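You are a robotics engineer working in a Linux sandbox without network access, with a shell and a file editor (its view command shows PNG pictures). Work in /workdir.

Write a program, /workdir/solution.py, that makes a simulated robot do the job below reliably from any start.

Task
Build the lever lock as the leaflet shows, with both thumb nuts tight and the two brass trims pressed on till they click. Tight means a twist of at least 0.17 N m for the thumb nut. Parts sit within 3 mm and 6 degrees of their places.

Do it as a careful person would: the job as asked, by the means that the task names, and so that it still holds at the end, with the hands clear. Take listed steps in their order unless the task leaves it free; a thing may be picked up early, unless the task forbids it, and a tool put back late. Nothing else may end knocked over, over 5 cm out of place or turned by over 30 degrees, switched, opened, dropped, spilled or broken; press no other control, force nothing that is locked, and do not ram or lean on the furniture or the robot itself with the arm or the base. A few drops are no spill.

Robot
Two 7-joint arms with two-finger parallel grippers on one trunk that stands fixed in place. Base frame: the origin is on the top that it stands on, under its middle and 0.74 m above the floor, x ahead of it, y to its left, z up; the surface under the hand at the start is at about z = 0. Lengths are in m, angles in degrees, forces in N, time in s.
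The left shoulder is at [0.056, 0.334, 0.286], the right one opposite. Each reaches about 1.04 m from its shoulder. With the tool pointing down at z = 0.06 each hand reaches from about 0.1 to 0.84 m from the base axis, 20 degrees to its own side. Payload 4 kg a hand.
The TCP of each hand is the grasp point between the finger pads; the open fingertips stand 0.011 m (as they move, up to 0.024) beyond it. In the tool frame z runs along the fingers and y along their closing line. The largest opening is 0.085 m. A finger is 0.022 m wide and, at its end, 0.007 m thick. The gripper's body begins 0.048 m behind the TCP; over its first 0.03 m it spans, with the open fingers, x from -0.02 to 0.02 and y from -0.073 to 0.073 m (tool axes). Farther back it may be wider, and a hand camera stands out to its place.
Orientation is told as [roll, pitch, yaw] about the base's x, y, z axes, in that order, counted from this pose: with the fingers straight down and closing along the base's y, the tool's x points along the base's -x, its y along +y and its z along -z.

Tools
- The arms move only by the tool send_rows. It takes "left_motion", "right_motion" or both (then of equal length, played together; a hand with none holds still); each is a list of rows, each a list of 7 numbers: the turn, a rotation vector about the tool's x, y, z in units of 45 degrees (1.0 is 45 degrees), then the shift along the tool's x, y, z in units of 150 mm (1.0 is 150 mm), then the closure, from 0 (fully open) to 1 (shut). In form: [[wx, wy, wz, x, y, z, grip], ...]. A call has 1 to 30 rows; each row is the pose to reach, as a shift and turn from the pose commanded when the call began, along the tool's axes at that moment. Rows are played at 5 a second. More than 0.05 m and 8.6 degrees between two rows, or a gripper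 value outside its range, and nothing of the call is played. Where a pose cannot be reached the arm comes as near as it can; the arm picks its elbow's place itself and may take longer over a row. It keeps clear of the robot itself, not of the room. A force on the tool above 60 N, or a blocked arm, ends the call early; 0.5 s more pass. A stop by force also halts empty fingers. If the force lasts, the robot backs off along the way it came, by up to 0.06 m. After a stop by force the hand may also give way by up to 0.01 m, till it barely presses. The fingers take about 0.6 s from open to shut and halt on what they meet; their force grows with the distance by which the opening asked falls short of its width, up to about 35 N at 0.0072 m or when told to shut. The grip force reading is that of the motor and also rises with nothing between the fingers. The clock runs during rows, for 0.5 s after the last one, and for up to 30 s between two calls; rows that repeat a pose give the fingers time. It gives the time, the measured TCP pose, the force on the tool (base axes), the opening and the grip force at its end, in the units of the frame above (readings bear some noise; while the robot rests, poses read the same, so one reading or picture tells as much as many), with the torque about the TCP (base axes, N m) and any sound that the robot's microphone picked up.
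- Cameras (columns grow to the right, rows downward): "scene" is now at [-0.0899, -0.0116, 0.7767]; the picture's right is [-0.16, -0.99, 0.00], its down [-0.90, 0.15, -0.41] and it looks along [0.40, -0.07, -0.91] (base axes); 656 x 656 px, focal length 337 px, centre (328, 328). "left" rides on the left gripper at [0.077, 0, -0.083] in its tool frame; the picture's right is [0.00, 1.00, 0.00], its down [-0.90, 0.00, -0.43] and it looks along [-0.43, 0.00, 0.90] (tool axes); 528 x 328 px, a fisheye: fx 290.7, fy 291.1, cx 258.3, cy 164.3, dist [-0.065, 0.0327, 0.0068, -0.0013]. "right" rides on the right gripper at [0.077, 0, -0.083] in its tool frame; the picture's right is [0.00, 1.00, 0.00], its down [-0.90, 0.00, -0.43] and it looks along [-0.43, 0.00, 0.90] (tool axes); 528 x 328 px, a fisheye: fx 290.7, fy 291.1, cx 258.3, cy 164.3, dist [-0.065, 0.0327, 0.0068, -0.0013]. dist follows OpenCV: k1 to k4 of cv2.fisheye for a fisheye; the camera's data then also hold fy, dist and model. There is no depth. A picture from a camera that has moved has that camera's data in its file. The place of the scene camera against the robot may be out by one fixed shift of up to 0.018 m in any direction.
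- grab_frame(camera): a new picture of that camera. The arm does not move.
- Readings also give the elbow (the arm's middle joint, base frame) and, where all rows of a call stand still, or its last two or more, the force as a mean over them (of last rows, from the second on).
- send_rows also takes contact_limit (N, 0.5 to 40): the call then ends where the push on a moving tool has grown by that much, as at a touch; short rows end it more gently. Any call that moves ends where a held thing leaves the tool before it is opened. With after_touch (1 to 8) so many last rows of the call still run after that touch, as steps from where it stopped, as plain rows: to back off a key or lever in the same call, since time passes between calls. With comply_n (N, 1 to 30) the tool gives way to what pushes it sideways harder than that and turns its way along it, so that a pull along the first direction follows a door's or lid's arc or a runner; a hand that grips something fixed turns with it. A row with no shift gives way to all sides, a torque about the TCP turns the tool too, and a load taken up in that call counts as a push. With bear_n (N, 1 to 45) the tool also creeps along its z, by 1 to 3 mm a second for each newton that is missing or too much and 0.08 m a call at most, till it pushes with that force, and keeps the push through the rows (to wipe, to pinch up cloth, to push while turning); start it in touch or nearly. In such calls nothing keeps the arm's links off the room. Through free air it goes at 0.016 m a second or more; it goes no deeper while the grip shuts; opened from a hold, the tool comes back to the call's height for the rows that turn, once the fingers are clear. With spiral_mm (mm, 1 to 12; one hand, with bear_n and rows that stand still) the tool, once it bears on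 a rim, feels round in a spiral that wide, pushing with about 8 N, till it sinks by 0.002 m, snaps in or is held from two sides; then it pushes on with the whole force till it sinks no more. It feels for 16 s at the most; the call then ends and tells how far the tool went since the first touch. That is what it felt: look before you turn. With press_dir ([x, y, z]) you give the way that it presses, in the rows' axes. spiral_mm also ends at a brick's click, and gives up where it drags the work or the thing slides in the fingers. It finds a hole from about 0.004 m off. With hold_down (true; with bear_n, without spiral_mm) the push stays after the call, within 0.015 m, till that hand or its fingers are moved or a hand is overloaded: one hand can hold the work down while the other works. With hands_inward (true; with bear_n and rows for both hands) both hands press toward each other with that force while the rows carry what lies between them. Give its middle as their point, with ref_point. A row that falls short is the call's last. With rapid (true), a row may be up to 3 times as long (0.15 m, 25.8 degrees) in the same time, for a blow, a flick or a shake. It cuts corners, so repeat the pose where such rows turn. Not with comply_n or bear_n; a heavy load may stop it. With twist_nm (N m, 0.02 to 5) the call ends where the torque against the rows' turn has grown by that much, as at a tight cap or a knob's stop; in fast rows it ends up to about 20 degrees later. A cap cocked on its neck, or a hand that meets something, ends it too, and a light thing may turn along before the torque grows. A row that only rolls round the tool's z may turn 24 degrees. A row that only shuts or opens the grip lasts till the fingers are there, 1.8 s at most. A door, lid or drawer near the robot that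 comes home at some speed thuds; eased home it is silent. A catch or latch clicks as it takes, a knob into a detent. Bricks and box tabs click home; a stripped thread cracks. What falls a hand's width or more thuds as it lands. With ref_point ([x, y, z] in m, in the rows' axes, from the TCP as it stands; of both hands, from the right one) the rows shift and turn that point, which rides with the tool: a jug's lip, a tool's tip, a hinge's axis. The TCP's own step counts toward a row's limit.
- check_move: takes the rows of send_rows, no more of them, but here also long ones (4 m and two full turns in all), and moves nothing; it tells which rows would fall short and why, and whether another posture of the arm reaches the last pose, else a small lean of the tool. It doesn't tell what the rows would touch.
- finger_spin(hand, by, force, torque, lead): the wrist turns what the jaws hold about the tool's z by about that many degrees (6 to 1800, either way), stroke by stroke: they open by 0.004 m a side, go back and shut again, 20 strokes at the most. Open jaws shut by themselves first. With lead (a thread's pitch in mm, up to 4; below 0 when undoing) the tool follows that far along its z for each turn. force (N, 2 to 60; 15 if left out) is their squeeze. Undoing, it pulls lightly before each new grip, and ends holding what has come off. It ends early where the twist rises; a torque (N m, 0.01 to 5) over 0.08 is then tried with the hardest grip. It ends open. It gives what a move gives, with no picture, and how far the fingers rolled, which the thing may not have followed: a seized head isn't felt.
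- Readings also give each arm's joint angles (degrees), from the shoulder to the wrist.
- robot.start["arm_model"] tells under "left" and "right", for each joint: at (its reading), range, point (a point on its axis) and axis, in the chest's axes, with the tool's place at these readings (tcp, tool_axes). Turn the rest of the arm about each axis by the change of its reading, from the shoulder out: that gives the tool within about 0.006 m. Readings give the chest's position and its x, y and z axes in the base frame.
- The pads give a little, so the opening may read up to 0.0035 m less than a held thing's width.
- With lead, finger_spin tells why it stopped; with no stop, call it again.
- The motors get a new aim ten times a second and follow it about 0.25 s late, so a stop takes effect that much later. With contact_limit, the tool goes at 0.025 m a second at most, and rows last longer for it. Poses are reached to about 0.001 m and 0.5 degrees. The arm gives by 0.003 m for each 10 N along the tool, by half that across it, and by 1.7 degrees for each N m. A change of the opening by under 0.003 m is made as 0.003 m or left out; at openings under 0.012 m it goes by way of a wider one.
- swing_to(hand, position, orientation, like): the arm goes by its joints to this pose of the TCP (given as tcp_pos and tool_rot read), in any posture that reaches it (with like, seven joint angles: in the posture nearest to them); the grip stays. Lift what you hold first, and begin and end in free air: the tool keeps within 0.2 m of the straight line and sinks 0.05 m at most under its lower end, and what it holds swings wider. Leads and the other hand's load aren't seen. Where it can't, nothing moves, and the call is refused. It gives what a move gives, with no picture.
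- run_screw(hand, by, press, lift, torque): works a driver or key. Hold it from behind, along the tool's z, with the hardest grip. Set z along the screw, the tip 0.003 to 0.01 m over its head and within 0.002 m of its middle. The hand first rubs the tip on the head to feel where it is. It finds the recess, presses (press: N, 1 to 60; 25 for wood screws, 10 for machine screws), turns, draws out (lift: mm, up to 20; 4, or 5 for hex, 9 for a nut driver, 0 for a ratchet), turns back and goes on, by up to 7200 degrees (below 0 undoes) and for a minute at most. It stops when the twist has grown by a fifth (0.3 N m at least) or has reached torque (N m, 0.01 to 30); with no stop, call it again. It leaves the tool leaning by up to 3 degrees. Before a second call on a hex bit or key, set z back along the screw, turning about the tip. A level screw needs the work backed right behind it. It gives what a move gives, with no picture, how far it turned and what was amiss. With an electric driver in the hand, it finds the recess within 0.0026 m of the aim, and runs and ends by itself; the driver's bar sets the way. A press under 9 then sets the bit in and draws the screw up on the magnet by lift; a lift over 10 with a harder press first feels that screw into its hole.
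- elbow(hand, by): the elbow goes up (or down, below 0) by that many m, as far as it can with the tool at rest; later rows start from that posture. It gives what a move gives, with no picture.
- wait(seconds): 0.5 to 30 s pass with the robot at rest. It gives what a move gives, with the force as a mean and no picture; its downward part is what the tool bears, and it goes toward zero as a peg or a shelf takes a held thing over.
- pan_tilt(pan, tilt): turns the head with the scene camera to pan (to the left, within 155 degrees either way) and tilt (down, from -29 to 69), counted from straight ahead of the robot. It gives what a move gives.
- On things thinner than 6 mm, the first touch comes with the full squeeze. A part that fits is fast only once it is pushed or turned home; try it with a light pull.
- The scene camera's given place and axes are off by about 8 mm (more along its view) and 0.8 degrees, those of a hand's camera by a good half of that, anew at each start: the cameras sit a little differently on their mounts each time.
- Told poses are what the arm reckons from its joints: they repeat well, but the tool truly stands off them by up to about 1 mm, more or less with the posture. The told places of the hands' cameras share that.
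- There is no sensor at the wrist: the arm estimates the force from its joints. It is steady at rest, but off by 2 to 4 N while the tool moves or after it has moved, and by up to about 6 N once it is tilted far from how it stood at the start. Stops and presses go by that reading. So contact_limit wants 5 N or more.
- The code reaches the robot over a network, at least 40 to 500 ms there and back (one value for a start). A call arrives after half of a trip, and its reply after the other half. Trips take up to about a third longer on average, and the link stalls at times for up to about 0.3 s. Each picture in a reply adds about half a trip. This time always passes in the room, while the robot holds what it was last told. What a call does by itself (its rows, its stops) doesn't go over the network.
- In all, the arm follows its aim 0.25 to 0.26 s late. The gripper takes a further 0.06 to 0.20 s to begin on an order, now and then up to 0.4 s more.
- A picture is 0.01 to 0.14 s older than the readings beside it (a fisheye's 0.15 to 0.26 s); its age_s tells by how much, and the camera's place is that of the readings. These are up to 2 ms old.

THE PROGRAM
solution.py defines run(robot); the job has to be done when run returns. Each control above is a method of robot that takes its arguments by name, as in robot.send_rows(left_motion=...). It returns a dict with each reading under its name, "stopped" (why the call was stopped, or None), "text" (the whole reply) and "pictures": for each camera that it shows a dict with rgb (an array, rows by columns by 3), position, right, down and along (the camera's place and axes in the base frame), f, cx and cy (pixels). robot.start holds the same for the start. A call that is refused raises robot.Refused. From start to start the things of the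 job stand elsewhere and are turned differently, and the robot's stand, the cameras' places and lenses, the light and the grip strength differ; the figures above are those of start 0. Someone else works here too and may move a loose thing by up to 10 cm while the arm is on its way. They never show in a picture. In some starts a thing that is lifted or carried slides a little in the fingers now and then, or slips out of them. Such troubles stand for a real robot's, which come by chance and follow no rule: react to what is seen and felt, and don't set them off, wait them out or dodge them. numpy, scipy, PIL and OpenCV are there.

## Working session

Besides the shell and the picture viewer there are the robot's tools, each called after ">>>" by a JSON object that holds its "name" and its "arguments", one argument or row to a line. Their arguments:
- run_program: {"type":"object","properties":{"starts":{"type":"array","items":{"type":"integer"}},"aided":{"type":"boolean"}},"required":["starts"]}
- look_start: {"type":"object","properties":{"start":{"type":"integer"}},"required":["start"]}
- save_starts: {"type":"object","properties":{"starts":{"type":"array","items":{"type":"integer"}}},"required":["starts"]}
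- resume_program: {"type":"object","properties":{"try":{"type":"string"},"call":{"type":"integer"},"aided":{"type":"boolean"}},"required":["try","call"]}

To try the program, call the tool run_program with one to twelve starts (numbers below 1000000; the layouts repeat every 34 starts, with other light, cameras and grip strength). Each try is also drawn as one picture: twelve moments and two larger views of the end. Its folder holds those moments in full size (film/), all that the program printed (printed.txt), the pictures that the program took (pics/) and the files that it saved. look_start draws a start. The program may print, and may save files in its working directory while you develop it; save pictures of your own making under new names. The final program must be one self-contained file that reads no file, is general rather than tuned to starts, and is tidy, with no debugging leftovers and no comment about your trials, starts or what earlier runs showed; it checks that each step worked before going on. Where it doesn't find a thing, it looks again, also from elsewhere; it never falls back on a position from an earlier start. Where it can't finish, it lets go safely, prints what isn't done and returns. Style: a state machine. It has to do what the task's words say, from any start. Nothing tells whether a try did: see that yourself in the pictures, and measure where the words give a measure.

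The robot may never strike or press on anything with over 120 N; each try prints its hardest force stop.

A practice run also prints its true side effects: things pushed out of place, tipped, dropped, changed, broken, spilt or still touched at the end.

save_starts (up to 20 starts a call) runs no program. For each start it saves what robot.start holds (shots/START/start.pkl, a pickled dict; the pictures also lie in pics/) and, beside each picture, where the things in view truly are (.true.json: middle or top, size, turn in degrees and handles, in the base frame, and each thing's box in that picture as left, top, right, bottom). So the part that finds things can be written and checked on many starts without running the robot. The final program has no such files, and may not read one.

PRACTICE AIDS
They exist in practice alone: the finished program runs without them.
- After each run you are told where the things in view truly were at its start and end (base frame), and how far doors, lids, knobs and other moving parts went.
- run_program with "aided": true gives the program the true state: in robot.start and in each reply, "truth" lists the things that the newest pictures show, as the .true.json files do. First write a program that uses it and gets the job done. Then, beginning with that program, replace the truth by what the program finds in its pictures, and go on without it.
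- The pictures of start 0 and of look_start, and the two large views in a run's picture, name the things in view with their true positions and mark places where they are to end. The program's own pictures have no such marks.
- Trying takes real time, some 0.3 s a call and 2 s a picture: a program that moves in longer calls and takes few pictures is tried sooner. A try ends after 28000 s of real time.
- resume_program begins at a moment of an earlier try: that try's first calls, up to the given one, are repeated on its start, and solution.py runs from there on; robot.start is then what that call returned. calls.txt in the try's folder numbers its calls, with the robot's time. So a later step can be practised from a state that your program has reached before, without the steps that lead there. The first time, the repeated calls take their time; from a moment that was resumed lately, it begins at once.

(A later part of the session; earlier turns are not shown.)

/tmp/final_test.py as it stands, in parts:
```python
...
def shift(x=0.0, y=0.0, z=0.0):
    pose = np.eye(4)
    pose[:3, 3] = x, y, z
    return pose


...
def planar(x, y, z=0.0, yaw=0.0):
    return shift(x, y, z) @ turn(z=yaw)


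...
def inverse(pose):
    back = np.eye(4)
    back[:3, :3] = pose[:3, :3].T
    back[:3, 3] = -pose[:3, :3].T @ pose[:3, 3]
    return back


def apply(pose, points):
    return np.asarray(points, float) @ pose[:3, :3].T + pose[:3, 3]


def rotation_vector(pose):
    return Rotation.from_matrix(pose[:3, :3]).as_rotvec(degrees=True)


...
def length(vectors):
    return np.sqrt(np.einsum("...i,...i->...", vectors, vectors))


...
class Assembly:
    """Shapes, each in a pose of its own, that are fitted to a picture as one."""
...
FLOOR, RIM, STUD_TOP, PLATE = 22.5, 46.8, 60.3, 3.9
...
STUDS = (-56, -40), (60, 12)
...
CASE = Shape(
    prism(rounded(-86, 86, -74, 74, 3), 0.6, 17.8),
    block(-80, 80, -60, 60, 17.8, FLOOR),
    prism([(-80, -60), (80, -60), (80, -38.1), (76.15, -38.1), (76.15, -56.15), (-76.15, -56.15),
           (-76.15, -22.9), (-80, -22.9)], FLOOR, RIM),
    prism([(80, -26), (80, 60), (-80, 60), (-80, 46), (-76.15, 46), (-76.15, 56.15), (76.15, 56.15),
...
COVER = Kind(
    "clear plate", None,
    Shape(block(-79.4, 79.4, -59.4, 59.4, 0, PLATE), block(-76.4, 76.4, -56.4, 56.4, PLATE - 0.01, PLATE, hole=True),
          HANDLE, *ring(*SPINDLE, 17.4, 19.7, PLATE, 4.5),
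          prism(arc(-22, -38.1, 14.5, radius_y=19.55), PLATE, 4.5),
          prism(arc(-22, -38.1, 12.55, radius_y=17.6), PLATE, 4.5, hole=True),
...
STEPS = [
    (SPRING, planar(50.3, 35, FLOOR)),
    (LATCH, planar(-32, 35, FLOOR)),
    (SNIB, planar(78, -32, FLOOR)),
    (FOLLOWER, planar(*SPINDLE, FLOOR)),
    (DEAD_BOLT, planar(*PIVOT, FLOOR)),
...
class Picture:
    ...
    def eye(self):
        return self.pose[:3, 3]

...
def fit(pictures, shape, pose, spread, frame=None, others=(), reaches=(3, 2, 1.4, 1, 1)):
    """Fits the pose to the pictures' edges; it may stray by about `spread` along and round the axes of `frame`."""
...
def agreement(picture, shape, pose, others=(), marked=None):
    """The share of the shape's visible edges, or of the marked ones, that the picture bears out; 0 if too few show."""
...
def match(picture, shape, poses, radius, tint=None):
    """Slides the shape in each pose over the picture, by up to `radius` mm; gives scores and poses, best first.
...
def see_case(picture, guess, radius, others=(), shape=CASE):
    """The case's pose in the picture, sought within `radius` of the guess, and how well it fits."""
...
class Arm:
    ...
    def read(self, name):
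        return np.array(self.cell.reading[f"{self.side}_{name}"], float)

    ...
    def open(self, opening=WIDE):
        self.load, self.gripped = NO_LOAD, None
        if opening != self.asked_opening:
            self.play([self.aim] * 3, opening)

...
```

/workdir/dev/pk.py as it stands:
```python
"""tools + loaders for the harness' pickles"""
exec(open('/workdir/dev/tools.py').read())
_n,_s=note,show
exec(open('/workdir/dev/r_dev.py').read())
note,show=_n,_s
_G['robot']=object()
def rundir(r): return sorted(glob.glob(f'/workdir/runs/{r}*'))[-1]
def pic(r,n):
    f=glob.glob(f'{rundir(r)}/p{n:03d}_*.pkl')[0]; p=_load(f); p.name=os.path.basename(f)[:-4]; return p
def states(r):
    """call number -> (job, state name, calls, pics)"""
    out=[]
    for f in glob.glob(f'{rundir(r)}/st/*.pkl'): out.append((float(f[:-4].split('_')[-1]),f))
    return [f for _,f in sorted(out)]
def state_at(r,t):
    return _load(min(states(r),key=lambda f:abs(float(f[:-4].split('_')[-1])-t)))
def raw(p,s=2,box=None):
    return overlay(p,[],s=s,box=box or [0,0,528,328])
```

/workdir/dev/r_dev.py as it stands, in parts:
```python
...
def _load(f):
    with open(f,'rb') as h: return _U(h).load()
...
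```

```bash
cd /workdir && cat dev/tools.py | head -60; cat > dev/t_cover.py <<'E'
exec(open('/workdir/dev/pk.py').read())
import re,sys
note=lambda *a:None
CASES=[planar(293,-110,0,-90),planar(193,90,0,-90),planar(243,340,0,-90),planar(293,289,0,-90),planar(293,390,0,-90),planar(410,-7,0,0)]
ASM=Assembly([(CASE,np.eye(4)),*((k.shape,p) for k,p in STEPS[:13])])
def cover_aligns(d):
    n=0;on=False;out=[]
    lines=open(d+'/log.txt').read().split('\n')
    for l in lines:
        w=l.split()
        if 'plan clear plate' in l: on=True
        if 'plan thumb nut' in l: on=False
        if len(w)>2 and w[2]=='align':
            if on: out.append([n,int(w[0]),None,None,l])
            n+=1
        if on and len(w)>2 and w[2]=='insert' and out and out[-1][2] is None:
            out[-1][2]=int(w[0]); out[-1][3]=float(re.findall(r'-?\d+\.\d+',l)[2])
    ps=sorted(glob.glob(d+'/p*_align.pkl'))
    return [(ps[o[0]],*o[1:]) for o in out if o[0]<len(ps)]
def data():
  for d in sorted(glob.glob('/workdir/runs/02[6-9]_*')+glob.glob('/workdir/runs/03[0-9]_*')):
    if not os.path.exists(d+'/log.txt') or not os.path.exists(d+'/aims.txt'): continue
    al=cover_aligns(d)
    if not al: continue
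    aims={}
    for l in open(d+'/aims.txt'):
        a=json.loads(l); aims[a[0]]=a
    for k,(f,c,ci,gap,l) in enumerate(al[:4]):
        if ci is None: continue
        p=_load(f)
        case=min(CASES,key=lambda c:length((c-p.tool)[:2,3]))
        yield d.split('/')[-1],k,p,case,gap,[aims[c] for c in range(c+1,ci+1) if c in aims]
if __name__=='__main__':
  for name,k,p,case,gap,aims in data():
    guess=case@shift(z=RIM+19.5)
    case,w=see_case(p,case,0,[(COVER.shape,guess)],ASM)
    cov=match(p,COVER.shape,[case@shift(z=RIM+19.5)],4)[0][1]
    for s in ([3,3,2,2,2,2],[1,1,1,1,1,1]): cov=fit([p],COVER.shape,cov,s)
    held=inverse(p.tool)@cov
    rel=inverse(case)@cov
    stop=next((a for a in aims if a[2]),aims[-1])
    above=np.array(aims[0][4]); 
    out=[]
    for T in above,np.array(stop[4]):
        r=inverse(case)@T@held
        out.append(np.array([apply(r,(x,y,0))-(x,y,RIM) for x,y in STUDS]).ravel())
    print(name,k,'gap %5.1f'%gap,'w %.2f %.2f'%(w,agreement(p,COVER.shape,cov)),'tilt',rotation_vector(rel)[:2],'above',out[0],'stop',out[1], '<<<' if gap>3.5 else '')
E
OMP_NUM_THREADS=1 python dev/t_cover.py
```

```text
import sys, os, glob, pickle, time
sys.path.insert(0,'/workdir/dev')
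for _f in sorted(glob.glob('/workdir/src/[1-8]*.py')):
    exec(compile(open(_f).read(),_f,'exec'))
np.set_printoptions(precision=2,suppress=True,linewidth=200)
def load(f,usecam=True):
    p=pickle.load(open(f,'rb'))
    T=np.eye(4); T[:3,:3]=p['R']; T[:3,3]=p['tcp']*1000
    pic=Picture(p,p['hand'],T,p['width']*1000); pic.name=os.path.basename(f)[:-4]
    return pic
def overlay(pic,items,s=4,pad=25,box=None,rot=True,others=()):
    """items: (shape,pose) list -> BGR crop with the model edges drawn"""
    uvs=[]
    for sh,T in items:
        idx,_=pic.visible(sh,T,[o for o in list(items)+list(others) if o[0] is not sh])
        uvs.append(pic.project(apply(T,sh.points[idx])))
    if box is None:
        a=np.concatenate(uvs); c=(a.min(0)+a.max(0))/2 if len(a) else np.array([260,160])
        if np.ndim(pad): h=np.array(pad)
        else: h=(a.max(0)-a.min(0))/2+pad
        box=[*np.round(c-h).astype(int),*(np.round(c-h).astype(int)+np.round(2*h).astype(int))]
    M=np.array([[s,0,-box[0]*s+(s-1)/2],[0,s,-box[1]*s+(s-1)/2]],float)
    im=cv2.warpAffine(np.ascontiguousarray(pic.rgb[:,:,::-1]),M,(int((box[2]-box[0])*s),int((box[3]-box[1])*s)),flags=cv2.INTER_CUBIC)
    for k,uv in enumerate(uvs):
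        for q in uv@M[:,:2].T+M[:,2]:
            cv2.circle(im,tuple(np.round(q*16).astype(int)),10,[(0,255,0),(255,0,255),(0,0,255),(255,255,0)][k%4],-1,cv2.LINE_AA,4)
    if rot: im=cv2.rotate(im,cv2.ROTATE_180)
    cv2.putText(im,getattr(pic,'name',''),(3,14),0,0.5,(0,255,255),1)
    return im
def tile(ims,out,cols=3):
    h=max(i.shape[0] for i in ims); w=max(i.shape[1] for i in ims)
    ims=[cv2.copyMakeBorder(i,0,h-i.shape[0],0,w-i.shape[1],0) for i in ims]
    while len(ims)%cols: ims.append(ims[0]*0)
    cv2.imwrite(out,np.vstack([np.hstack(ims[i:i+cols]) for i in range(0,len(ims),cols)]))
def rectify(pic,T,x0,x1,y0,y1,res=0.1,grid=5):
    u,v=np.meshgrid(np.arange(x0,x1,res),np.arange(y1,y0,-res))
    m=pic.project(apply(T,np.stack([u,v,0*u],-1))).astype(np.float32)
    im=cv2.remap(np.ascontiguousarray(pic.rgb[:,:,::-1]),m[...,0],m[...,1],cv2.INTER_CUBIC)
    if grid:
        for x in range(int(np.ceil(x0/grid)*grid),int(x1)+1,grid):
            for y in range(int(np.ceil(y0/grid)*grid),int(y1)+1,grid):
                cv2.circle(im,(round((x-x0)/res),round((y1-y)/res)),3 if x==0 and y==0 else 1,(0,0,255) if x%10==0 and y%10==0 else (0,255,0),-1)
            if x%10==0: cv2.putText(im,str(x),(round((x-x0)/res)-8,im.shape[0]-3),0,0.4,(255,255,0),1)
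        for y in range(int(np.ceil(y0/10)*10),int(y1)+1,10): cv2.putText(im,str(y),(1,round((y1-y)/res)+4),0,0.4,(255,255,0),1)
    cv2.putText(im,getattr(pic,'name',''),(30,14),0,0.5,(0,255,255),1)
    return im
def mount(x): return shift(77,0,-83)@nudge(x)@shift(-77,0,83)@MOUNT0
MOUNT0=np.eye(4); MOUNT0[:3,:3]=np.array([[0,1,0],[-.9026,0,-.4305],[-.4305,0,.9026]]).T; MOUNT0[:3,3]=[77,0,-83]
def survey(k):
    f=sorted(glob.glob(f'/workdir/runs/*_start{k}/survey.pkl'))[-1]; d=pickle.load(open(f,'rb')); pics=[]
    for q in d['pics']:
        p=Picture.__new__(Picture); p.__dict__.update(q); p.image=p.rgb.astype(np.float32)
        p.balls=NO_LOAD; p.tints={}; p.fingers=[(FINGER,pose) for pose in finger_poses(p.tool,p.opening)]; p.pose=p.tool@d['mounts'][p.camera]; pics.append(p)
    return pics,d['case']
def truth(k):
    import json
    return json.load(open(glob.glob(f'/workdir/shots/{k%34}/pics/*scene.true.json')[0]))['things']
SURVEYS=[0,2,4,33,35,37]+list(range(39,67))
NAMES={'latch bolt':LATCH,'latch spring':SPRING,'latch follower':FOLLOWER,'snib slide':SNIB,'dead bolt':DEAD_BOLT,'key barrel':BARREL,'spacer sleeve':SLEEVE,'clear lock plate':COVER,'spindle knob':KNOB,'lever key':KEY,'thumb nut':NUT,'knob rose':ROUND_TRIM,**{l.name+' plate':l for l in LEVERS}}
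def true_poses(k,things=None):
026_start138 0 gap  -0.1 w 0.37 0.52 tilt [2.22 0.49] above [-0.78  0.74 13.91 -0.79  0.75 14.93] stop [-1.6   1.24  2.9  -1.6   1.24  3.72] 
026_start139 0 gap  -0.3 w 0.35 0.36 tilt [ 0.45 -0.21] above [ 2.31  0.82 15.5   2.48  0.43 16.33] stop [1.97 1.29 3.79 2.04 1.12 4.53] 
026_start141 0 gap   0.5 w 0.43 0.46 tilt [-0.28  0.33] above [-1.06 -1.91 15.22 -1.08 -1.88 14.29] stop [-1.48 -1.55  4.54 -1.49 -1.52  4.12] 
026_start143 0 gap   7.3 w 0.35 0.29 tilt [0.3 0.3] above [-5.47  4.   14.98 -5.73  4.57 15.68] stop [-5.53  4.1  10.21 -5.79  4.67 11.52] <<<
026_start143 1 gap   0.7 w 0.35 0.38 tilt [ 0.04 -0.19] above [-6.7   4.18 23.1  -6.75  4.28 23.72] stop [-6.11  4.38 11.8  -6.15  4.48 12.42] 
026_start144 0 gap   0.8 w 0.40 0.39 tilt [ 0.24 -0.32] above [-2.04  0.76 15.74 -2.21  1.12 16.41] stop [-2.62  1.01  5.34 -2.87  1.57  5.9 ] 
026_start145 0 gap   0.7 w 0.35 0.51 tilt [-0.41 -0.14] above [-0.7  -0.09 13.81 -0.72 -0.03 13.72] stop [-0.14  0.35  2.55 -0.07  0.2   3.05] 
026_start146 0 gap  -0.0 w 0.41 0.46 tilt [ 0.97 -0.47] above [ 2.72  1.21 14.13  2.76  1.09 15.96] stop [2.58 0.74 3.15 2.62 0.62 5.18] 
026_start150 0 gap   0.1 w 0.38 0.51 tilt [-0.4   0.29] above [-0.93 -1.13 16.19 -1.   -0.99 15.24] stop [-1.73 -1.28  4.49 -1.89 -0.94  3.53] 
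026_start152 0 gap  -0.1 w 0.36 0.45 tilt [-1.96  1.  ] above [-1.75  0.35 17.14 -0.93 -1.66 13.25] stop [-2.62  0.48  5.25 -1.81 -1.52  1.36] 
027_start174 0 gap   1.6 w 0.40 0.44 tilt [0.21 0.42] above [-3.86  1.31 18.09 -3.26 -0.26 22.71] stop [-4.15  1.9   7.97 -3.62  0.53 11.88] 
027_start174 1 gap   0.4 w 0.37 0.51 tilt [-1.63 -0.46] above [-0.15  0.41 15.66 -0.01  0.11 15.1 ] stop [-0.87  0.66  5.64 -0.83  0.56  4.68] 
027_start188 0 gap  -0.3 w 0.28 0.39 tilt [-0.02  0.68] above [ 2.65  0.25 17.6   2.26  1.09 16.2 ] stop [3.33 0.46 5.9  2.94 1.3  4.5 ] 
027_start189 0 gap  -0.0 w 0.35 0.46 tilt [-1.28  0.13] above [-3.   -0.56 15.39 -3.03 -0.51 13.87] stop [-2.83 -0.91  4.8  -2.86 -0.86  3.37] 
027_start190 0 gap   0.5 w 0.38 0.42 tilt [-1.62 -0.11] above [ 3.28 -1.78 15.94  2.77 -0.69 14.76] stop [ 3.72 -1.7   5.62  3.21 -0.61  4.14] 
027_start192 0 gap   5.5 w 0.32 0.47 tilt [-0.68  0.28] above [-3.57  0.44 14.63 -3.56  0.38 13.2 ] stop [-3.73  0.02  7.69 -3.77  0.1   7.02] <<<
027_start192 1 gap   0.6 w 0.33 0.41 tilt [-1.17 -0.46] above [-4.47  0.39 19.43 -4.43  0.31 19.3 ] stop [-4.59  0.23  8.63 -4.56  0.16  8.71] 
027_start194 0 gap  -0.5 w 0.32 0.42 tilt [-0.43  0.55] above [ 2.97  1.31 18.27  3.35  0.45 18.59] stop [3.22 1.2  5.87 3.6  0.33 6.31] 
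028_start215 0 gap  10.2 w 0.40 0.67 tilt [0.04 2.21] above [-1.85 -0.62 21.1  -1.87 -0.56 21.58] stop [-1.62  0.23  7.21 -1.62  0.22  8.46] <<<
028_start215 1 gap  13.8 w 0.37 0.33 tilt [-1.18 -0.86] above [-5.2  -0.92 15.26 -5.2  -1.14 10.47] stop [-5.53 -0.83  6.53 -5.23 -1.79  1.27] <<<
028_start215 2 gap  14.1 w 0.41 0.32 tilt [-0.79 -1.47] above [-3.87 -2.34 12.79 -4.56 -0.92 15.75] stop [-2.25 -1.41  4.03 -2.9  -0.14  8.11] <<<
028_start215 3 gap  14.0 w 0.40 0.34 tilt [ 0.91 -0.95] above [-2.17 -3.46 15.16 -3.01 -1.71 17.92] stop [-2.62 -2.72  7.05 -3.21 -1.49  9.63] <<<
028_start219 0 gap   0.2 w 0.32 0.46 tilt [0.21 0.3 ] above [ 0.76 -0.42 13.56  0.53  0.09 14.26] stop [ 0.82 -0.57  2.03  0.59 -0.05  2.44] 
028_start229 0 gap   0.7 w 0.37 0.54 tilt [-1.68  0.7 ] above [-0.74 -0.99 16.24 -1.05 -0.36 14.01] stop [-0.15 -0.63  5.73 -0.38 -0.16  3.39] 
028_start230 0 gap   0.8 w 0.27 0.42 tilt [1.33 0.01] above [ 0.99  1.33 13.38  1.28  0.64 15.46] stop [1.62 1.88 2.46 1.8  1.44 4.04] 
028_start231 0 gap   0.4 w 0.42 0.54 tilt [-1.82 -0.07] above [-0.78 -0.66 16.06 -0.22 -1.96 14.66] stop [-1.06 -0.63  4.96 -0.49 -1.92  3.57] 
028_start233 0 gap   0.1 w 0.40 0.37 tilt [-0.12  0.01] above [-3.92  1.63 15.51 -3.78  1.31 15.38] stop [-3.88  1.49  4.01 -3.71  1.12  4.2 ] 
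028_start234 0 gap   0.6 w 0.26 0.51 tilt [-2.44 -0.39] above [ 0.67  0.2  15.35  0.86 -0.24 13.9 ] stop [ 0.62 -0.03  4.92  0.8  -0.47  3.19] 
028_start235 0 gap  -0.3 w 0.41 0.58 tilt [-0.37 -0.32] above [-3.16 -0.54 15.28 -3.27 -0.3  15.51] stop [-3.28 -0.58  3.19 -3.38 -0.36  3.51] 
028_start236 0 gap  -0.3 w 0.45 0.55 tilt [-0.54  0.38] above [-0.42 -1.02 16.59 -0.11 -1.74 15.32] stop [-0.75 -0.41  4.7  -0.34 -1.33  3.64] 
028_start237 0 gap  -0.1 w 0.37 0.49 tilt [ 1.44 -0.49] above [ 2.27  1.21 14.7   2.34  1.01 16.98] stop [2.38 1.65 2.69 2.44 1.45 4.98] 
029_start273 0 gap   0.4 w 0.36 0.46 tilt [ 0.13 -0.13] above [-5.03  0.63 16.01 -4.96  0.47 16.3 ] stop [-5.68  1.01  5.39 -5.61  0.85  5.48] 
029_start278 0 gap  -0.4 w 0.40 0.47 tilt [ 1.41 -0.43] above [ 0.87  1.94 14.24  1.21  1.13 16.39] stop [1.51 1.96 2.65 1.87 1.09 4.91] 
029_start279 0 gap   0.3 w 0.33 0.43 tilt [0.47 0.7 ] above [-3.01  2.32 15.02 -3.    2.29 13.93] stop [-1.97  1.66  3.55 -2.39  2.59  2.97] 
029_start284 0 gap   0.3 w 0.37 0.44 tilt [-1.59 -0.36] above [ 2.85 -0.52 16.85  2.74 -0.28 16.22] stop [3.32 0.43 5.4  3.21 0.67 5.26] 
029_start285 0 gap   0.4 w 0.40 0.52 tilt [-1.36 -0.24] above [ 3.18  1.59 17.36  3.54  0.78 16.82] stop [3.41 1.74 6.33 3.76 0.92 5.49] 
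029_start289 0 gap  -0.5 w 0.43 0.57 tilt [-1.63  0.12] above [-1.21 -0.45 16.02 -0.83 -1.33 14.4 ] stop [-0.5  -0.67  3.82 -0.21 -1.36  2.31] 
029_start293 0 gap   0.7 w 0.28 0.48 tilt [-0.76  0.01] above [ 0.68 -1.49 15.19  0.62 -1.36 15.47] stop [ 0.4  -1.18  4.26  0.34 -1.05  4.13] 
029_start295 0 gap   0.4 w 0.38 0.65 tilt [-0.1  -0.28] above [ 0.67  0.   12.41  0.82 -0.33 12.88] stop [0.25 0.36 1.19 0.4  0.04 1.46] 
029_start296 0 gap  -0.5 w 0.35 0.47 tilt [-1.9 -0.1] above [ 0.87 -0.59 16.61  0.8  -0.46 15.18] stop [ 0.79 -0.34  4.4   0.72 -0.21  2.88] 
029_start300 0 gap   0.3 w 0.35 0.41 tilt [ 0.79 -0.63] above [ 2.66  1.42 14.9   2.97  0.7  16.89] stop [2.85 1.84 3.4  3.15 1.12 5.39] 
030_start309 0 gap  -0.8 w 0.38 0.53 tilt [-0.68  1.46] above [ 1.54 -0.83 16.36  1.09  0.02 12.49] stop [ 1.79 -0.86  4.18  1.26  0.18  0.6 ] 
031_start340 0 gap  -0.2 w 0.38 0.49 tilt [-1.64  0.51] above [ 2.54 -1.33 16.9   2.43 -1.15 14.38] stop [ 3.22 -0.94  5.1   3.11 -0.76  2.58] 
031_start342 0 gap   1.1 w 0.44 0.55 tilt [-0.22  0.58] above [ 0.57 -1.49 16.53  0.48 -1.4  13.14] stop [ 0.75 -1.46  5.51  0.69 -1.38  3.53] 
031_start344 0 gap   0.6 w 0.38 0.55 tilt [-0.64 -1.2 ] above [-0.56  0.56 12.91 -0.34  0.03 14.77] stop [-0.03  0.57  2.11  0.2   0.04  3.97] 
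031_start349 0 gap   1.0 w 0.44 0.42 tilt [-1.03 -0.53] above [-3.46 -0.8  15.34 -3.1  -1.63 16.72] stop [-3.46 -0.37  4.92 -3.   -1.4   5.37] 
031_start350 0 gap   0.3 w 0.38 0.44 tilt [-0.96  0.61] above [ 2.43 -2.07 15.83  1.92 -0.99 13.72] stop [ 2.98 -2.69  5.03  2.47 -1.61  2.82] 
031_start353 0 gap   0.2 w 0.36 0.45 tilt [0.22 1.09] above [ 3.46  0.7  16.75  3.02  1.62 14.76] stop [3.7  1.1  5.46 3.27 2.03 3.68] 
031_start354 0 gap   0.4 w 0.34 0.48 tilt [-1.46  0.69] above [-2.84 -0.46 16.25 -2.8  -0.62 13.53] stop [-3.4  -0.07  5.13 -3.37 -0.24  2.12] 
031_start356 0 gap   0.5 w 0.37 0.45 tilt [ 1.44 -0.61] above [-1.09  2.26 14.26 -0.77  1.47 16.6 ] stop [-1.26  1.76  3.87 -1.02  1.17  6.2 ] 
031_start358 0 gap  -0.3 w 0.36 0.48 tilt [-0.06  0.73] above [ 2.82  0.21 19.71  3.15 -0.52 19.19] stop [3.34 0.93 8.06 3.68 0.17 8.06] 
033_start377 0 gap   0.5 w 0.40 0.46 tilt [ 1.28 -0.56] above [ 2.01  1.16 13.54  2.02  1.08 16.09] stop [1.76 1.64 2.55 1.8  1.5  4.96] 
033_start379 0 gap   0.3 w 0.37 0.49 tilt [0.91 0.02] above [-0.79  0.38 13.68 -1.19  1.26 14.37] stop [-2.11  0.7   2.49 -2.06  0.58  3.28] 
033_start393 0 gap   0.1 w 0.42 0.50 tilt [-1.34  0.36] above [-1.6   0.12 14.65 -1.27 -0.67 12.72] stop [-1.67 -0.1   3.25 -1.43 -0.69  1.32] 
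033_start394 0 gap   0.3 w 0.46 0.54 tilt [-0.99  0.01] above [ 2.82 -1.16 14.65  2.72 -0.96 13.73] stop [ 3.61 -0.63  3.6   3.51 -0.42  3.27] 
033_start399 0 gap  -0.8 w 0.37 0.46 tilt [-0.85 -0.23] above [ 2.42 -1.   15.5   2.19 -0.49 15.1 ] stop [ 2.44 -0.57  3.03  2.29 -0.22  2.92] 
033_start400 0 gap   0.2 w 0.35 0.42 tilt [ 0.68 -1.18] above [ 3.88  1.58 15.54  4.2   0.78 18.54] stop [4.49 1.2  3.34 4.8  0.4  6.34] 
034_start419 0 gap  12.6 w 0.42 0.41 tilt [-0.6 -0.3] above [-3.53 -1.62 18.41 -3.94 -0.72 18.69] stop [-3.5  -1.36  7.48 -3.81 -0.7   8.92] <<<
034_start419 1 gap  12.8 w 0.41 0.36 tilt [ 0.04 -0.55] above [-0.7   2.43 14.96 -1.06  3.22 15.19] stop [-0.31  2.08  5.4  -0.58  2.67  5.9 ] <<<
034_start419 2 gap  10.7 w 0.40 0.32 tilt [-0.96 -0.9 ] above [-5.45 -0.82 16.25 -5.58 -0.53 17.27] stop [-4.75 -0.99  6.31 -4.88 -0.71  7.49] <<<
034_start423 0 gap  13.0 w 0.40 0.46 tilt [-0.01 -0.14] above [ 3.42 -0.59 16.86  3.41 -0.55 17.24] stop [ 2.75 -0.31 16.31  3.26 -1.49 17.41] <<<
034_start423 1 gap  12.1 w 0.38 0.68 tilt [-0.69 -0.22] above [ 1.44  0.21 13.93  1.56 -0.07 13.87] stop [ 1.09  0.16 13.46  1.21 -0.12 13.68] <<<
034_start423 2 gap   0.8 w 0.39 0.68 tilt [-0.62 -0.29] above [ 0.31  0.07 12.61  0.32  0.05 12.43] stop [-0.09  0.8   2.02 -0.08  0.78  1.7 ] 
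034_start430 0 gap  -0.3 w 0.35 0.54 tilt [-1.55  0.15] above [-2.91 -0.39 15.09 -3.19  0.22 13.38] stop [-2.85 -0.55  4.19 -3.14  0.05  2.48] 
034_start431 0 gap  -0.7 w 0.30 0.43 tilt [-0.82  0.73] above [ 3.79  0.93 22.06  4.08  0.29 21.93] stop [ 3.49  0.91 20.73  3.87  0.06 21.41] 
034_start435 0 gap   0.6 w 0.36 0.45 tilt [ 1.45 -0.05] above [-1.27  1.28 14.3  -1.07  0.82 15.53] stop [-1.01  1.32  3.03 -0.81  0.85  4.75] 
034_start437 0 gap   0.6 w 0.44 0.48 tilt [-1.4   0.25] above [-3.85 -0.38 15.44 -3.73 -0.69 13.57] stop [-3.5   0.03  4.75 -3.29 -0.48  3.08] 
034_start438 0 gap   0.0 w 0.38 0.49 tilt [-0.95 -0.21] above [ 3.31 -1.2  15.15  3.25 -1.08 14.71] stop [ 3.13 -1.24  3.65  2.98 -0.92  3.21] 
034_start439 0 gap   0.7 w 0.35 0.48 tilt [1.68 0.3 ] above [-1.21  1.57 14.11 -1.04  1.18 15.02] stop [-1.21  1.08  3.51 -1.04  0.69  4.63] 
034_start440 0 gap   4.4 w 0.37 0.41 tilt [0.28 0.45] above [-4.42  0.9  17.51 -4.21  0.36 14.72] stop [-3.6   0.77 10.53 -3.36  0.22  9.05] <<<
034_start440 1 gap   0.3 w 0.38 0.43 tilt [1.16 0.69] above [-4.14  0.62 17.85 -3.88 -0.02 20.12] stop [-3.    1.22  6.55 -2.74  0.58  8.81] 
034_start441 0 gap   0.8 w 0.34 0.42 tilt [ 1.14 -0.23] above [ 2.43  1.29 13.98  2.51  1.09 15.48] stop [2.1  1.74 3.37 2.19 1.54 4.76] 
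```

```bash
cd /workdir && python - <<'E'
import json,numpy as np
np.set_printoptions(precision=2,suppress=True,linewidth=200)
for r,a,b in ('034_start419',470,493),('034_start430',0,0):
  for l in open(f'runs/{r}/aims.txt'):
    x=json.loads(l)
    if a<=x[0]<=b: print(x[0],x[2],np.array(x[3])[:3,3],np.array(x[4])[:3,3],x[6])
E
grep -n -A14 "^#47[67] " runs/034_start419/text.txt | grep -v "right_\|chest\|joint\|elbow" | cut -c1-260; grep -n "plan clear plate" -A8 runs/034_start430/log.txt | head -30
```

```text
473 False [ 304.45 -107.3   105.  ] [ 304.5 -107.3  104.9] [0.9, -1.2, -0.3]
475 False [ 304.99 -107.14  101.86] [ 304.6 -107.4  102. ] [1.0, -0.5, -0.6]
476 True [ 304.99 -107.14   76.66] [ 305.  -107.    91.4] [0.9, 0.9, -1.0]
477 True [ 304.99 -107.14   76.66] [ 305.2 -107.    91.3] [0.8, 2.0, -0.6]
478 False [ 304.99 -107.14  105.86] [ 305. -107.  106.] [0.3, 0.2, -2.0]
480 False [ 304.89 -107.39  101.69] [ 305.2 -107.3  101.5] [0.5, -1.1, -0.7]
481 True [ 304.89 -107.39   76.49] [ 305.1 -107.5   91.8] [0.7, -0.9, 0.5]
482 True [ 304.89 -107.39   76.49] [ 305.7 -108.5   91.3] [0.7, -0.6, 0.1]
483 False [ 304.89 -107.39  105.69] [ 304.9 -107.5  105.8] [2.4, -1.2, -2.4]
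485 False [ 305.   -106.52  101.8 ] [ 305.2 -106.4  101.4] [2.2, -1.6, -1.4]
486 True [ 305.   -106.52   76.6 ] [ 305.3 -106.9   91.3] [0.7, 0.5, 0.2]
487 True [ 305.   -106.52   76.6 ] [ 305.2 -106.5   89.3] [1.2, 0.4, 0.2]
488 False [ 305.   -106.52  105.8 ] [ 304.8 -106.6  105.5] [-0.2, -1.4, -2.6]
490 True [ 305.   -106.52   17.63] [ 305.4 -106.    91.7] [0.1, 1.2, -1.1]
491 True [ 305.   -106.52    2.96] [ 305.3 -106.8   90.3] [0.9, 0.7, 0.8]
492 False [ 305.   -106.52   90.3 ] [ 305.1 -106.6   90.1] [0.2, 0.2, 0.0]
493 False [ 305.   -106.52  140.  ] [ 305.3 -106.4  140.3] [0.4, -0.6, -1.7]
9251:#476 send_rows {'contact_limit': 6}
9252-time_s: 820.3
9253-left_tcp_pos: [0.305, -0.107, 0.0914]
9254-left_tool_rot: [0.6, -9.2, 90.2]
9255-left_ft_force: [0.9, 0.9, -1.0]
9256-left_wrist_torque: [-0.46, 0.33, 0.09]
9257-left_width: 0.014
9258-left_gripper_force: 55.5
--
9274:#477 send_rows {'contact_limit': 6}
9275-time_s: 821.9
9276-left_tcp_pos: [0.3052, -0.107, 0.0913]
9277-left_tool_rot: [0.3, -9.6, 90.1]
9278-left_ft_force: [0.8, 2.0, -0.6]
9279-left_wrist_torque: [-0.6, 0.17, 0.09]
9280-left_width: 0.0143
9281-left_gripper_force: 55.3
245:391 591s plan clear plate right 2.15 True 5.00 5.00 0.75 1.41 13.80 0.00
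246-391 591s >> approach 13
247-394 600s close look 1.01 [-0.46 0.25 -0.00] [0.00 0.00 0.03] 0
248-394 600s >> grasp 13
249-397 606s down [-0.13 0.10 -0.25] 23.80 23.60
250-398 607s closed 14.10 13.80 [1.20 -0.10 -0.80]
251-399 609s >> carry 13
252-413 628s >> align 13
253-414 628s held [0.86 0.61 0.55 0.45]
```

```bash
cd /workdir && python - <<'E'
import json,numpy as np
np.set_printoptions(precision=2,suppress=True,linewidth=200)
for r,a,b in ('034_start430',411,420),:
  for l in open(f'runs/{r}/aims.txt'):
    x=json.loads(l)
    if a<=x[0]<=b: print(x[0],x[2],np.array(x[3])[:3,3],np.array(x[4])[:3,3],x[6])
E
sed -n 253,262p runs/034_start430/log.txt | cut -c1-200; grep -n "class Relief" -A48 src/10_geometry.py src/20_shapes.py | cut -d- -f3- | cut -c1-170
```

```text
413 False [254.67 345.23  91.31] [254.7 344.9  90.9] [1.3, 1.8, -1.8]
415 False [254.76 345.28  88.1 ] [255.1 345.3  87.1] [1.1, 0.7, -1.3]
416 False [254.76 345.28  74.49] [255.  345.2  76.2] [1.3, 0.7, 1.0]
417 False [254.76 345.28  74.49] [255.  345.2  76.2] [1.0, -0.2, 1.4]
418 False [254.76 345.28  74.49] [254.9 345.1  76.1] [0.7, 0.1, -0.3]
419 False [254.75 345.28  89.49] [254.7 345.6  89.7] [1.6, -0.4, -1.4]
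420 False [254.74 345.28 119.49] [254.8 345.1 120.2] [0.6, 1.0, -0.5]
414 628s held [0.86 0.61 0.55 0.45]
414 628s align 0.35 [0.12 0.22 0.52] held [-0.01 -0.07 0.28] [0.02 -0.31 0.09]
414 628s >> insert 13
416 633s insert [0.08 0.24 -0.29] [1.30 0.70 1.00]
416 633s >> release 13
421 640s >> inspect 13
422 640s sits 1.55 [0.11 0.35 -0.46] [-0.05 -0.19 0.14]
422 640s >> accept 13
422 640s >> note_done 13
422 640s >> choose 14
src/10_geometry.py:264:class Relief:
    """The heights of the things within `half` of a spot, each widened by a margin."""

    CELLS = 600

    def __init__(self, centre, things, half=150):
        self.corner, self.cell = centre[:2] - half, 2 * half / self.CELLS
        outlines = []
        for shape, pose in things:
            pose = pose @ inverse(shape.drawn)
            for rings, hole in shape.solids:
                rings = apply(pose, rings)
                for band in () if hole else zip(rings, rings[1:]):
                    cells = np.round((np.array(band)[..., :2] - self.corner) / self.cell * 16).astype(np.int32)
                    flat = cells if abs(pose[2, 2]) > 0.99 else [cv2.convexHull(cells.reshape(-1, 2))]
                    outlines += [(np.array(band)[..., 2].max(), outline) for outline in flat]
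        self.maps = {0: np.zeros((self.CELLS, self.CELLS), np.float32)}
        for height, outline in sorted(outlines, key=lambda item: item[0]):
            cv2.fillPoly(self.maps[0], [outline], float(height), shift=4)

    def headroom(self, points, margin=0):
        """How far the points could sink before one of them meets something."""
        if margin not in self.maps:
            side = 2 * round(margin / self.cell) + 1
            self.maps[margin] = cv2.dilate(self.maps[0], cv2.getStructuringElement(cv2.MORPH_ELLIPSE, (side, side)))
        cells = np.clip(((points[..., :2] - self.corner) / self.cell + 0.5).astype(int), 0, self.CELLS - 1)
        return (points[..., 2] - self.maps[margin][cells[..., 1], cells[..., 0]]).min(-1)


def hidden_by(things, points, eye):
    hidden = np.zeros(len(points), bool)
    for shape, pose in things:
        back = inverse(pose)
        hidden[~hidden] = shape.hides(apply(back, points[~hidden]), apply(back, eye))
    return hidden
```

```bash
cd /workdir && grep -n "!!" runs/034_start423/log.txt | grep -v "contact\|touch" | cut -c1-260 | head -20; echo; grep -B12 -A3 "TROUBLE" runs/034_start438/log.txt | cut -c1-260; echo; grep -v "~\|>>" runs/034_start431/log.txt | grep -B8 -A22 "TROUBLE" | cut -c1-200
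```

```text
96:145 326s !! swing_to stopped (left hand): the held thing left the tool; the commanded pose is now the measured one []
497:761 1852s !! send_rows stopped in row 3 (left hand): the force on the tool passed its limit at 60 N (the readings are from after the stop); the commanded pose is now the measured one ['stops so far: 1, the hardest at 60 N']
499:762 1853s !! send_rows None ['stops so far: 1, the hardest at 60 N']
500:763 1854s !! send_rows None ['stops so far: 1, the hardest at 60 N']
502:764 1860s !! swing_to None ['stops so far: 1, the hardest at 60 N']
503:765 1861s !! send_rows None ['stops so far: 1, the hardest at 60 N']
504:766 1864s !! send_rows stopped in row 10 (left hand): the force on the tool changed by as much as was asked; the commanded pose now lies on the row's line, as far along as the tool got ['stops so far: 1, the hardest at 60 N']
505:767 1866s !! send_rows stopped in row 3 (left hand): the force on the tool changed by as much as was asked; the commanded pose now lies on the row's line, as far along as the tool got ['stops so far: 1, the hardest at 60 N']
507:768 1868s !! send_rows None ['stops so far: 1, the hardest at 60 N']
509:769 1870s !! send_rows None ['stops so far: 1, the hardest at 60 N']
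511:770 1872s !! send_rows None ['stops so far: 1, the hardest at 60 N']
513:771 1874s !! send_rows None ['stops so far: 1, the hardest at 60 N']
515:772 1877s !! send_rows None ['stops so far: 1, the hardest at 60 N']
517:773 1879s !! send_rows None ['stops so far: 1, the hardest at 60 N']
519:774 1880s !! send_rows None ['stops so far: 1, the hardest at 60 N']
521:775 1882s !! send_rows stopped in row 6 (left hand): the held thing left the tool; the commanded pose is now the measured one ['stops so far: 1, the hardest at 60 N']
522:776 1884s !! send_rows None ['stops so far: 1, the hardest at 60 N']
524:777 1889s !! swing_to None ['stops so far: 1, the hardest at 60 N']
525:778 1890s !! send_rows None ['stops so far: 1, the hardest at 60 N']
526:779 1894s !! send_rows stopped in row 11 (left hand): the force on the tool changed by as much as was asked; the commanded pose now lies on the row's line, as far along as the tool got ['stops so far: 1, the hardest at 60 N']

42 118s insert [-0.55 -0.21 -0.57] [-0.40 -0.60 3.60]
42 118s >> release 0
47 125s >> inspect 0
48 125s sits 1.13 [-0.29 -0.02 -0.10] [0.00 0.07 -1.20]
48 125s >> accept 0
48 125s >> note_done 0
48 125s >> choose 1
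48 125s plan latch bolt right 7.02 True 5.00 5.00 3.59 2.13 8.00 0.00
48 125s >> approach 1
50 131s REFUSED swing_to swing_to was refused: it found no way there; nothing moved {'hand': 'right', 'position': [0.069, 0.198, 0.14], 'orientation': [0.0, 5.0, -134.94], 'like': [79.61, 38.027, -18.905, 87.298, 18.943, 54.367, -60.182]}
52 135s REFUSED swing_to swing_to was refused: it found no way there; nothing moved {'hand': 'right', 'position': [0.069, 0.198, 0.14], 'orientation': [0.0, 5.0, -134.94], 'like': [79.61, 38.027, -18.905, 87.298, 18.943, 54.367, -60.182]}
54 137s REFUSED swing_to swing_to was refused: it found no way there; nothing moved {'hand': 'right', 'position': [0.069, 0.198, 0.14], 'orientation': [0.0, 5.0, -134.94], 'like': [79.61, 38.027, -18.905, 87.298, 18.943, 54.367, -60.182]}
56 140s TROUBLE approach the right arm was stopped on its way
56 140s >> recover 1
57 144s >> choose 1
57 144s plan latch bolt right 7.83 True 0.00 0.00 3.19 3.34 8.00 0.00

477 953s cpu 22.17
483 986s close look 0.83 [-0.30 -0.03 0.00] [0.00 0.00 0.09] 0
486 992s down [0.45 -0.15 -0.29] 27.40 27.50
487 994s closed 23.20 23.40 [-0.20 -0.10 1.20]
502 1011s held [1.10 0.80 0.74 0.85]
502 1011s align 0.50 [-1.11 -0.07 0.18] held [0.32 -0.01 -0.63] [-0.07 0.03 0.51]
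505 1018s insert [0.26 -0.74 7.58] [1.40 -0.50 2.00]
507 1029s !! send_rows stopped in row 28 (left hand): the held thing left the tool; the commanded pose is now the measured one []
508 1031s TROUBLE screw it did not run down tight
517 1042s identify [0.66 0.84]
517 1042s examined 0.84 [470.45 5.59 63.33] [0.00 -0.15 -1.46] 1.76 [6.20 2.73]
517 1042s plan thumb nut left 0.21 True 1.76 0.00 0.19 0.02 23.40 0.00
521 1052s close look 0.85 [-0.35 0.05 0.01] [-0.00 0.00 -0.07] 2
524 1058s down [-0.44 0.62 -0.03] 33.40 33.70
525 1059s closed 22.90 23.40 [0.60 1.60 2.30]
552 1241s tight -0.06
557 1248s plan oval trim right 4.69 True 0.00 0.00 1.34 0.35 34 0.00
563 1259s close look 0.66 [0.57 -0.73 -0.00] [-0.00 0.00 -1.32] 0
566 1264s down [-0.07 0.02 -0.08] 44 44.50
567 1266s closed 34.00 34 [0.20 -0.70 -1.10]
583 1287s held [1.07 0.75 0.81 0.62]
583 1287s align 0.39 [-0.29 -0.78 0.50] held [0.21 -0.01 0.29] [-0.12 -0.12 1.49]
586 1293s insert [0.15 0.22 1.12] [0.80 -0.40 0.20]
592 1300s sits 1.46 [0.22 0.14 0.16] [-0.11 0.00 1.60]
601 1324s !! send_rows None ['heard: snap']
601 1324s press {'snap'} [-5.40 -4.90 23.10] [-0.04 0.07 0.31] 0.00
603 1326s plan round trim right 0.07 True 0.00 0.00 0.01 0.06 33 0.00
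606 1330s close look 0.86 [-0.78 -1.52 -0.00] [0.00 0.00 -3.85] 0
609 1335s down [0.52 0.41 0.02] 43 43.60
610 1337s closed 34.40 33 [0.00 0.30 -1.20]
619 1348s held [1.07 0.82 0.82 0.75]
```

```bash
cd /workdir && grep -v "~\|>>" runs/034_start441/log.txt | grep -B6 -A8 "TROUBLE" | cut -c1-200; echo ======; grep -v "~\|>>" runs/034_start423/log.txt | grep -B6 -A8 "TROUBLE grasp" | cut -c1-200; echo =====; grep -v "~\|>>" runs/034_start435/log.txt | grep -B6 -A8 "TROUBLE grasp" | cut -c1-200; grep -h "cpu\|EXCEP" runs/034_*/log.txt | awk '$4>20' | head -20
```

```text
268 469s insert [-0.02 -0.07 -2.13] [-2.60 0.00 0.40]
274 476s sits 1.42 [-0.11 -0.18 -0.45] [0.06 -0.35 -0.21]
274 476s plan sleeve left 1.23 True 0.00 0.00 0.02 0.02 14.30 0.00
279 485s close look 0.84 [-0.38 0.06 0.00] [-0.00 0.00 -7.87] 0
282 490s down [-0.07 0.01 0.14] 24.30 23.90
283 492s closed 0.00 14.30
284 494s TROUBLE grasp the fingers did not close on it
294 508s identify [0.05 0.15 0.39 0.35 0.50 0.48]
294 508s examined 0.50 [402.29 13.71 30.06] [-156.44 -64.02 17.71] 90.00 [77.26 90.08]
300 526s identify [0.24 0.27 0.43 0.53 0.43]
300 526s examined 0.53 [411.51 -39.42 29.92] [9.22 -53.13 -0.15] 88.87 [57.94 89.06]
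300 526s plan sleeve left 24.81 False 1.20 55.05 0.24 6.12 24.70 35.00
306 544s close look 0.32 [-0.24 -0.56 0.05] [0.31 -0.13 0.01] 2
309 550s down [-0.02 0.09 -0.10] 34.70 34.40
310 552s closed 0.00 24.70
311 553s TROUBLE grasp the fingers did not close on it
320 568s identify [0.32 0.40 0.52 0.34 0.38]
320 568s examined 0.52 [326.19 -16.11 47.39] [-85.27 22.63 17.47] 89.99 [43.28 90.08]
320 568s plan sleeve right 6.53 False 14.95 58.20 2.24 5.52 14.30 21.00
324 586s close look 0.16 [-0.35 -0.77 0.17] [-0.10 0.04 -0.00] 2
332 600s identify [0.32 0.33 0.53 0.42 0.41 0.23]
332 600s examined 0.42 [438.38 -40.31 30.12] [105.95 -72.45 -15.95] 87.84 [84.52 87.85]
332 600s cpu 9.42
339 617s identify [0.36 0.48 0.37 0.13 0.34]
======
223 491s plan dead bolt right 5.55 True 5.00 5.00 1.70 1.05 28 0.00
227 503s REFUSED swing_to swing_to was refused: it found no way there; nothing moved {'hand': 'right', 'position': [0.186, 0.255, 0.14], 'orientation': [-0.0, 5.0, 0.514], 'like': [75.248, 48.212, -0.
229 506s REFUSED swing_to swing_to was refused: it found no way there; nothing moved {'hand': 'right', 'position': [0.186, 0.255, 0.14], 'orientation': [-0.0, 5.0, 0.514], 'like': [75.248, 48.212, -0.
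233 520s close look 0.87 [-0.02 -0.25 -0.00] [0.00 0.00 -0.03] 0
237 527s down [-9.08 0.25 112.32] 38 37.70
237 527s closed 37.70 28
237 527s TROUBLE grasp the fingers met something beside it
244 537s identify [0.74 0.79]
244 537s examined 0.79 [236.45 255.30 12.59] [-0.21 -0.19 0.19] 0.37 [133.93 90.78]
244 537s plan dead bolt right 5.59 True 0.37 0.00 0.95 0.64 5 0.00
248 552s close look 0.75 [0.16 -0.30 -0.00] [-0.00 0.00 -0.31] 2
251 559s down [-0.44 -0.15 0.10] 15 15.10
252 561s closed 6.00 5 [-0.60 2.20 1.10]
263 579s held [0.75 0.50 0.49 0.50]
263 579s align 0.61 [-1.01 -0.01 0.29] held [0.32 0.29 0.04] [-0.41 0.69 -0.20]
=====
298 615s insert [-0.20 0.27 -2.29] [-0.70 1.10 -2.20]
304 623s sits 1.61 [0.17 -0.05 -0.54] [0.04 -0.26 -0.05]
304 623s plan green lever left 2.73 True 0.00 0.00 0.06 0.07 26 0.00
309 631s close look 0.71 [0.14 -1.60 -0.00] [0.00 0.00 -0.98] 0
312 637s down [0.11 -0.20 0.21] 36 35.50
313 639s closed 0.00 26
314 641s TROUBLE grasp the fingers did not close on it
323 654s identify [0.35 0.90]
323 654s examined 0.90 [446.22 -2.09 10.48] [3.97 2.69 -7.52] 0.24 [183.32 19.52]
323 654s plan green lever right 3.91 False 0.24 0.00 0.31 0.03 26.00 0.00
330 674s close look 0.91 [0.23 -0.22 0.00] [-0.00 -0.00 -0.05] 2
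333 680s down [0.14 0.04 -0.40] 36.00 35.50
334 681s closed 26.00 26.00 [-0.20 0.60 3.00]
343 696s !! swing_to stopped (right hand): the held thing left the tool; the commanded pose is now the measured one []
343 696s TROUBLE carry it slipped out of the right hand
24 84s cpu 21.10
24 83s cpu 21.42
477 953s cpu 22.17
19 78s cpu 23.94
239 488s cpu 23.74
19 74s cpu 21.00
14 58s cpu 20.53
496 938s cpu 29.80
502 981s cpu 30.61
```

```bash
cd /workdir && grep -v "stops so far: 1, the hardest at 60 N'\]$" runs/034_start423/log.txt | sed -n '/plan round trim/,/plan key /p' | grep -v ">>" | cut -c1-170 | head -90; echo; sed -n '/^#23[0-7] /,/^left_tcp/p' runs/034_start423/text.txt | cut -c1-250 | head -40
```

```text
784 1902s plan round trim left 0.19 True 0.00 0.00 0.16 0.02 33 0.00
787 1908s close look 0.84 [0.07 -0.22 -0.00] [-0.00 -0.00 4.17] 0
790 1915s down [-0.03 0.24 -0.48] 43 42.70
791 1916s closed 34.30 33 [-0.90 0.80 -0.70]
809 1940s held [1.06 0.80 0.82 0.73]
809 1940s align 0.33 [-0.66 -0.27 0.13] held [0.25 0.19 0.04] [0.22 0.00 0.01]
812 1947s insert [0.28 -0.45 2.27] [-1.60 1.50 -1.00]
818 1956s sits 1.56 [0.09 -0.16 -0.07] [0.02 -0.51 0.23]
823 1967s ~push 0.00 [0.00 1.30 0.60] [0.61 -0.28 2.31] 12.70
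824 1969s ~push 3.00 [-0.80 2.90 8.30] [0.61 -0.28 2.21] 12.70
825 1971s ~push 6.00 [-1.10 4.50 16.10] [0.61 -0.28 2.21] 12.70
826 1973s ~push 9.00 [-1.60 6.00 24.40] [0.61 -0.28 2.21] 13.20
827 1975s ~push 12.00 [-2.10 7.70 32.10] [0.51 -0.28 2.11] 13.20
828 1977s ~push 15.00 [-3.00 9.40 40.40] [0.41 -0.28 2.11] 13.70
829 1979s ~push 18.00 [-3.90 11.00 48.40] [0.31 -0.28 2.01] 13.90
830 1981s ~push 19.20 [-5.00 10.30 50.00] [-0.49 -0.88 1.81] 10.10
831 1982s press set() [-6.30 9.70 52.40] [-0.39 -0.98 1.81] 0.00
838 2002s ~push 0.00 [-1.80 2.60 0.50] [0.01 0.02 2.31] 12.70
839 2004s ~push 3.00 [-1.70 1.80 4.50] [0.21 0.02 1.41] 12.70
840 2006s ~push 6.00 [-2.30 -0.50 11.30] [0.31 0.12 1.41] 12.70
841 2008s ~push 9.00 [-2.90 -2.30 18.00] [0.31 0.12 1.31] 12.70
842 2010s ~push 12.00 [-3.50 -3.90 24.50] [0.31 0.02 1.21] 12.70
843 2012s press {'snap'} [-3.90 -5.00 29.20] [0.21 0.12 0.21] 0.00
845 2016s plan key right 0.68 True 0.00 0.00 0.09 0.58 4.80 0.00

#231 send_rows {'contact_limit': 15}
time_s: 518.9
left_tcp_pos: [0.0374, 0.1316, 0.3398]
#232 send_rows {}
time_s: 520.1
left_tcp_pos: [0.0374, 0.1316, 0.3398]
#233 grab_frame {'camera': 'right'}
taken
#234 send_rows {}
time_s: 523.2
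left_tcp_pos: [0.0374, 0.1316, 0.3398]
#235 send_rows {}
time_s: 524.3
left_tcp_pos: [0.0374, 0.1316, 0.3398]
#236 send_rows {'contact_limit': 6}
time_s: 525.7
left_tcp_pos: [0.0374, 0.1316, 0.3398]
#237 send_rows {'contact_limit': 6}
time_s: 527.1
left_tcp_pos: [0.0375, 0.1316, 0.3398]
```

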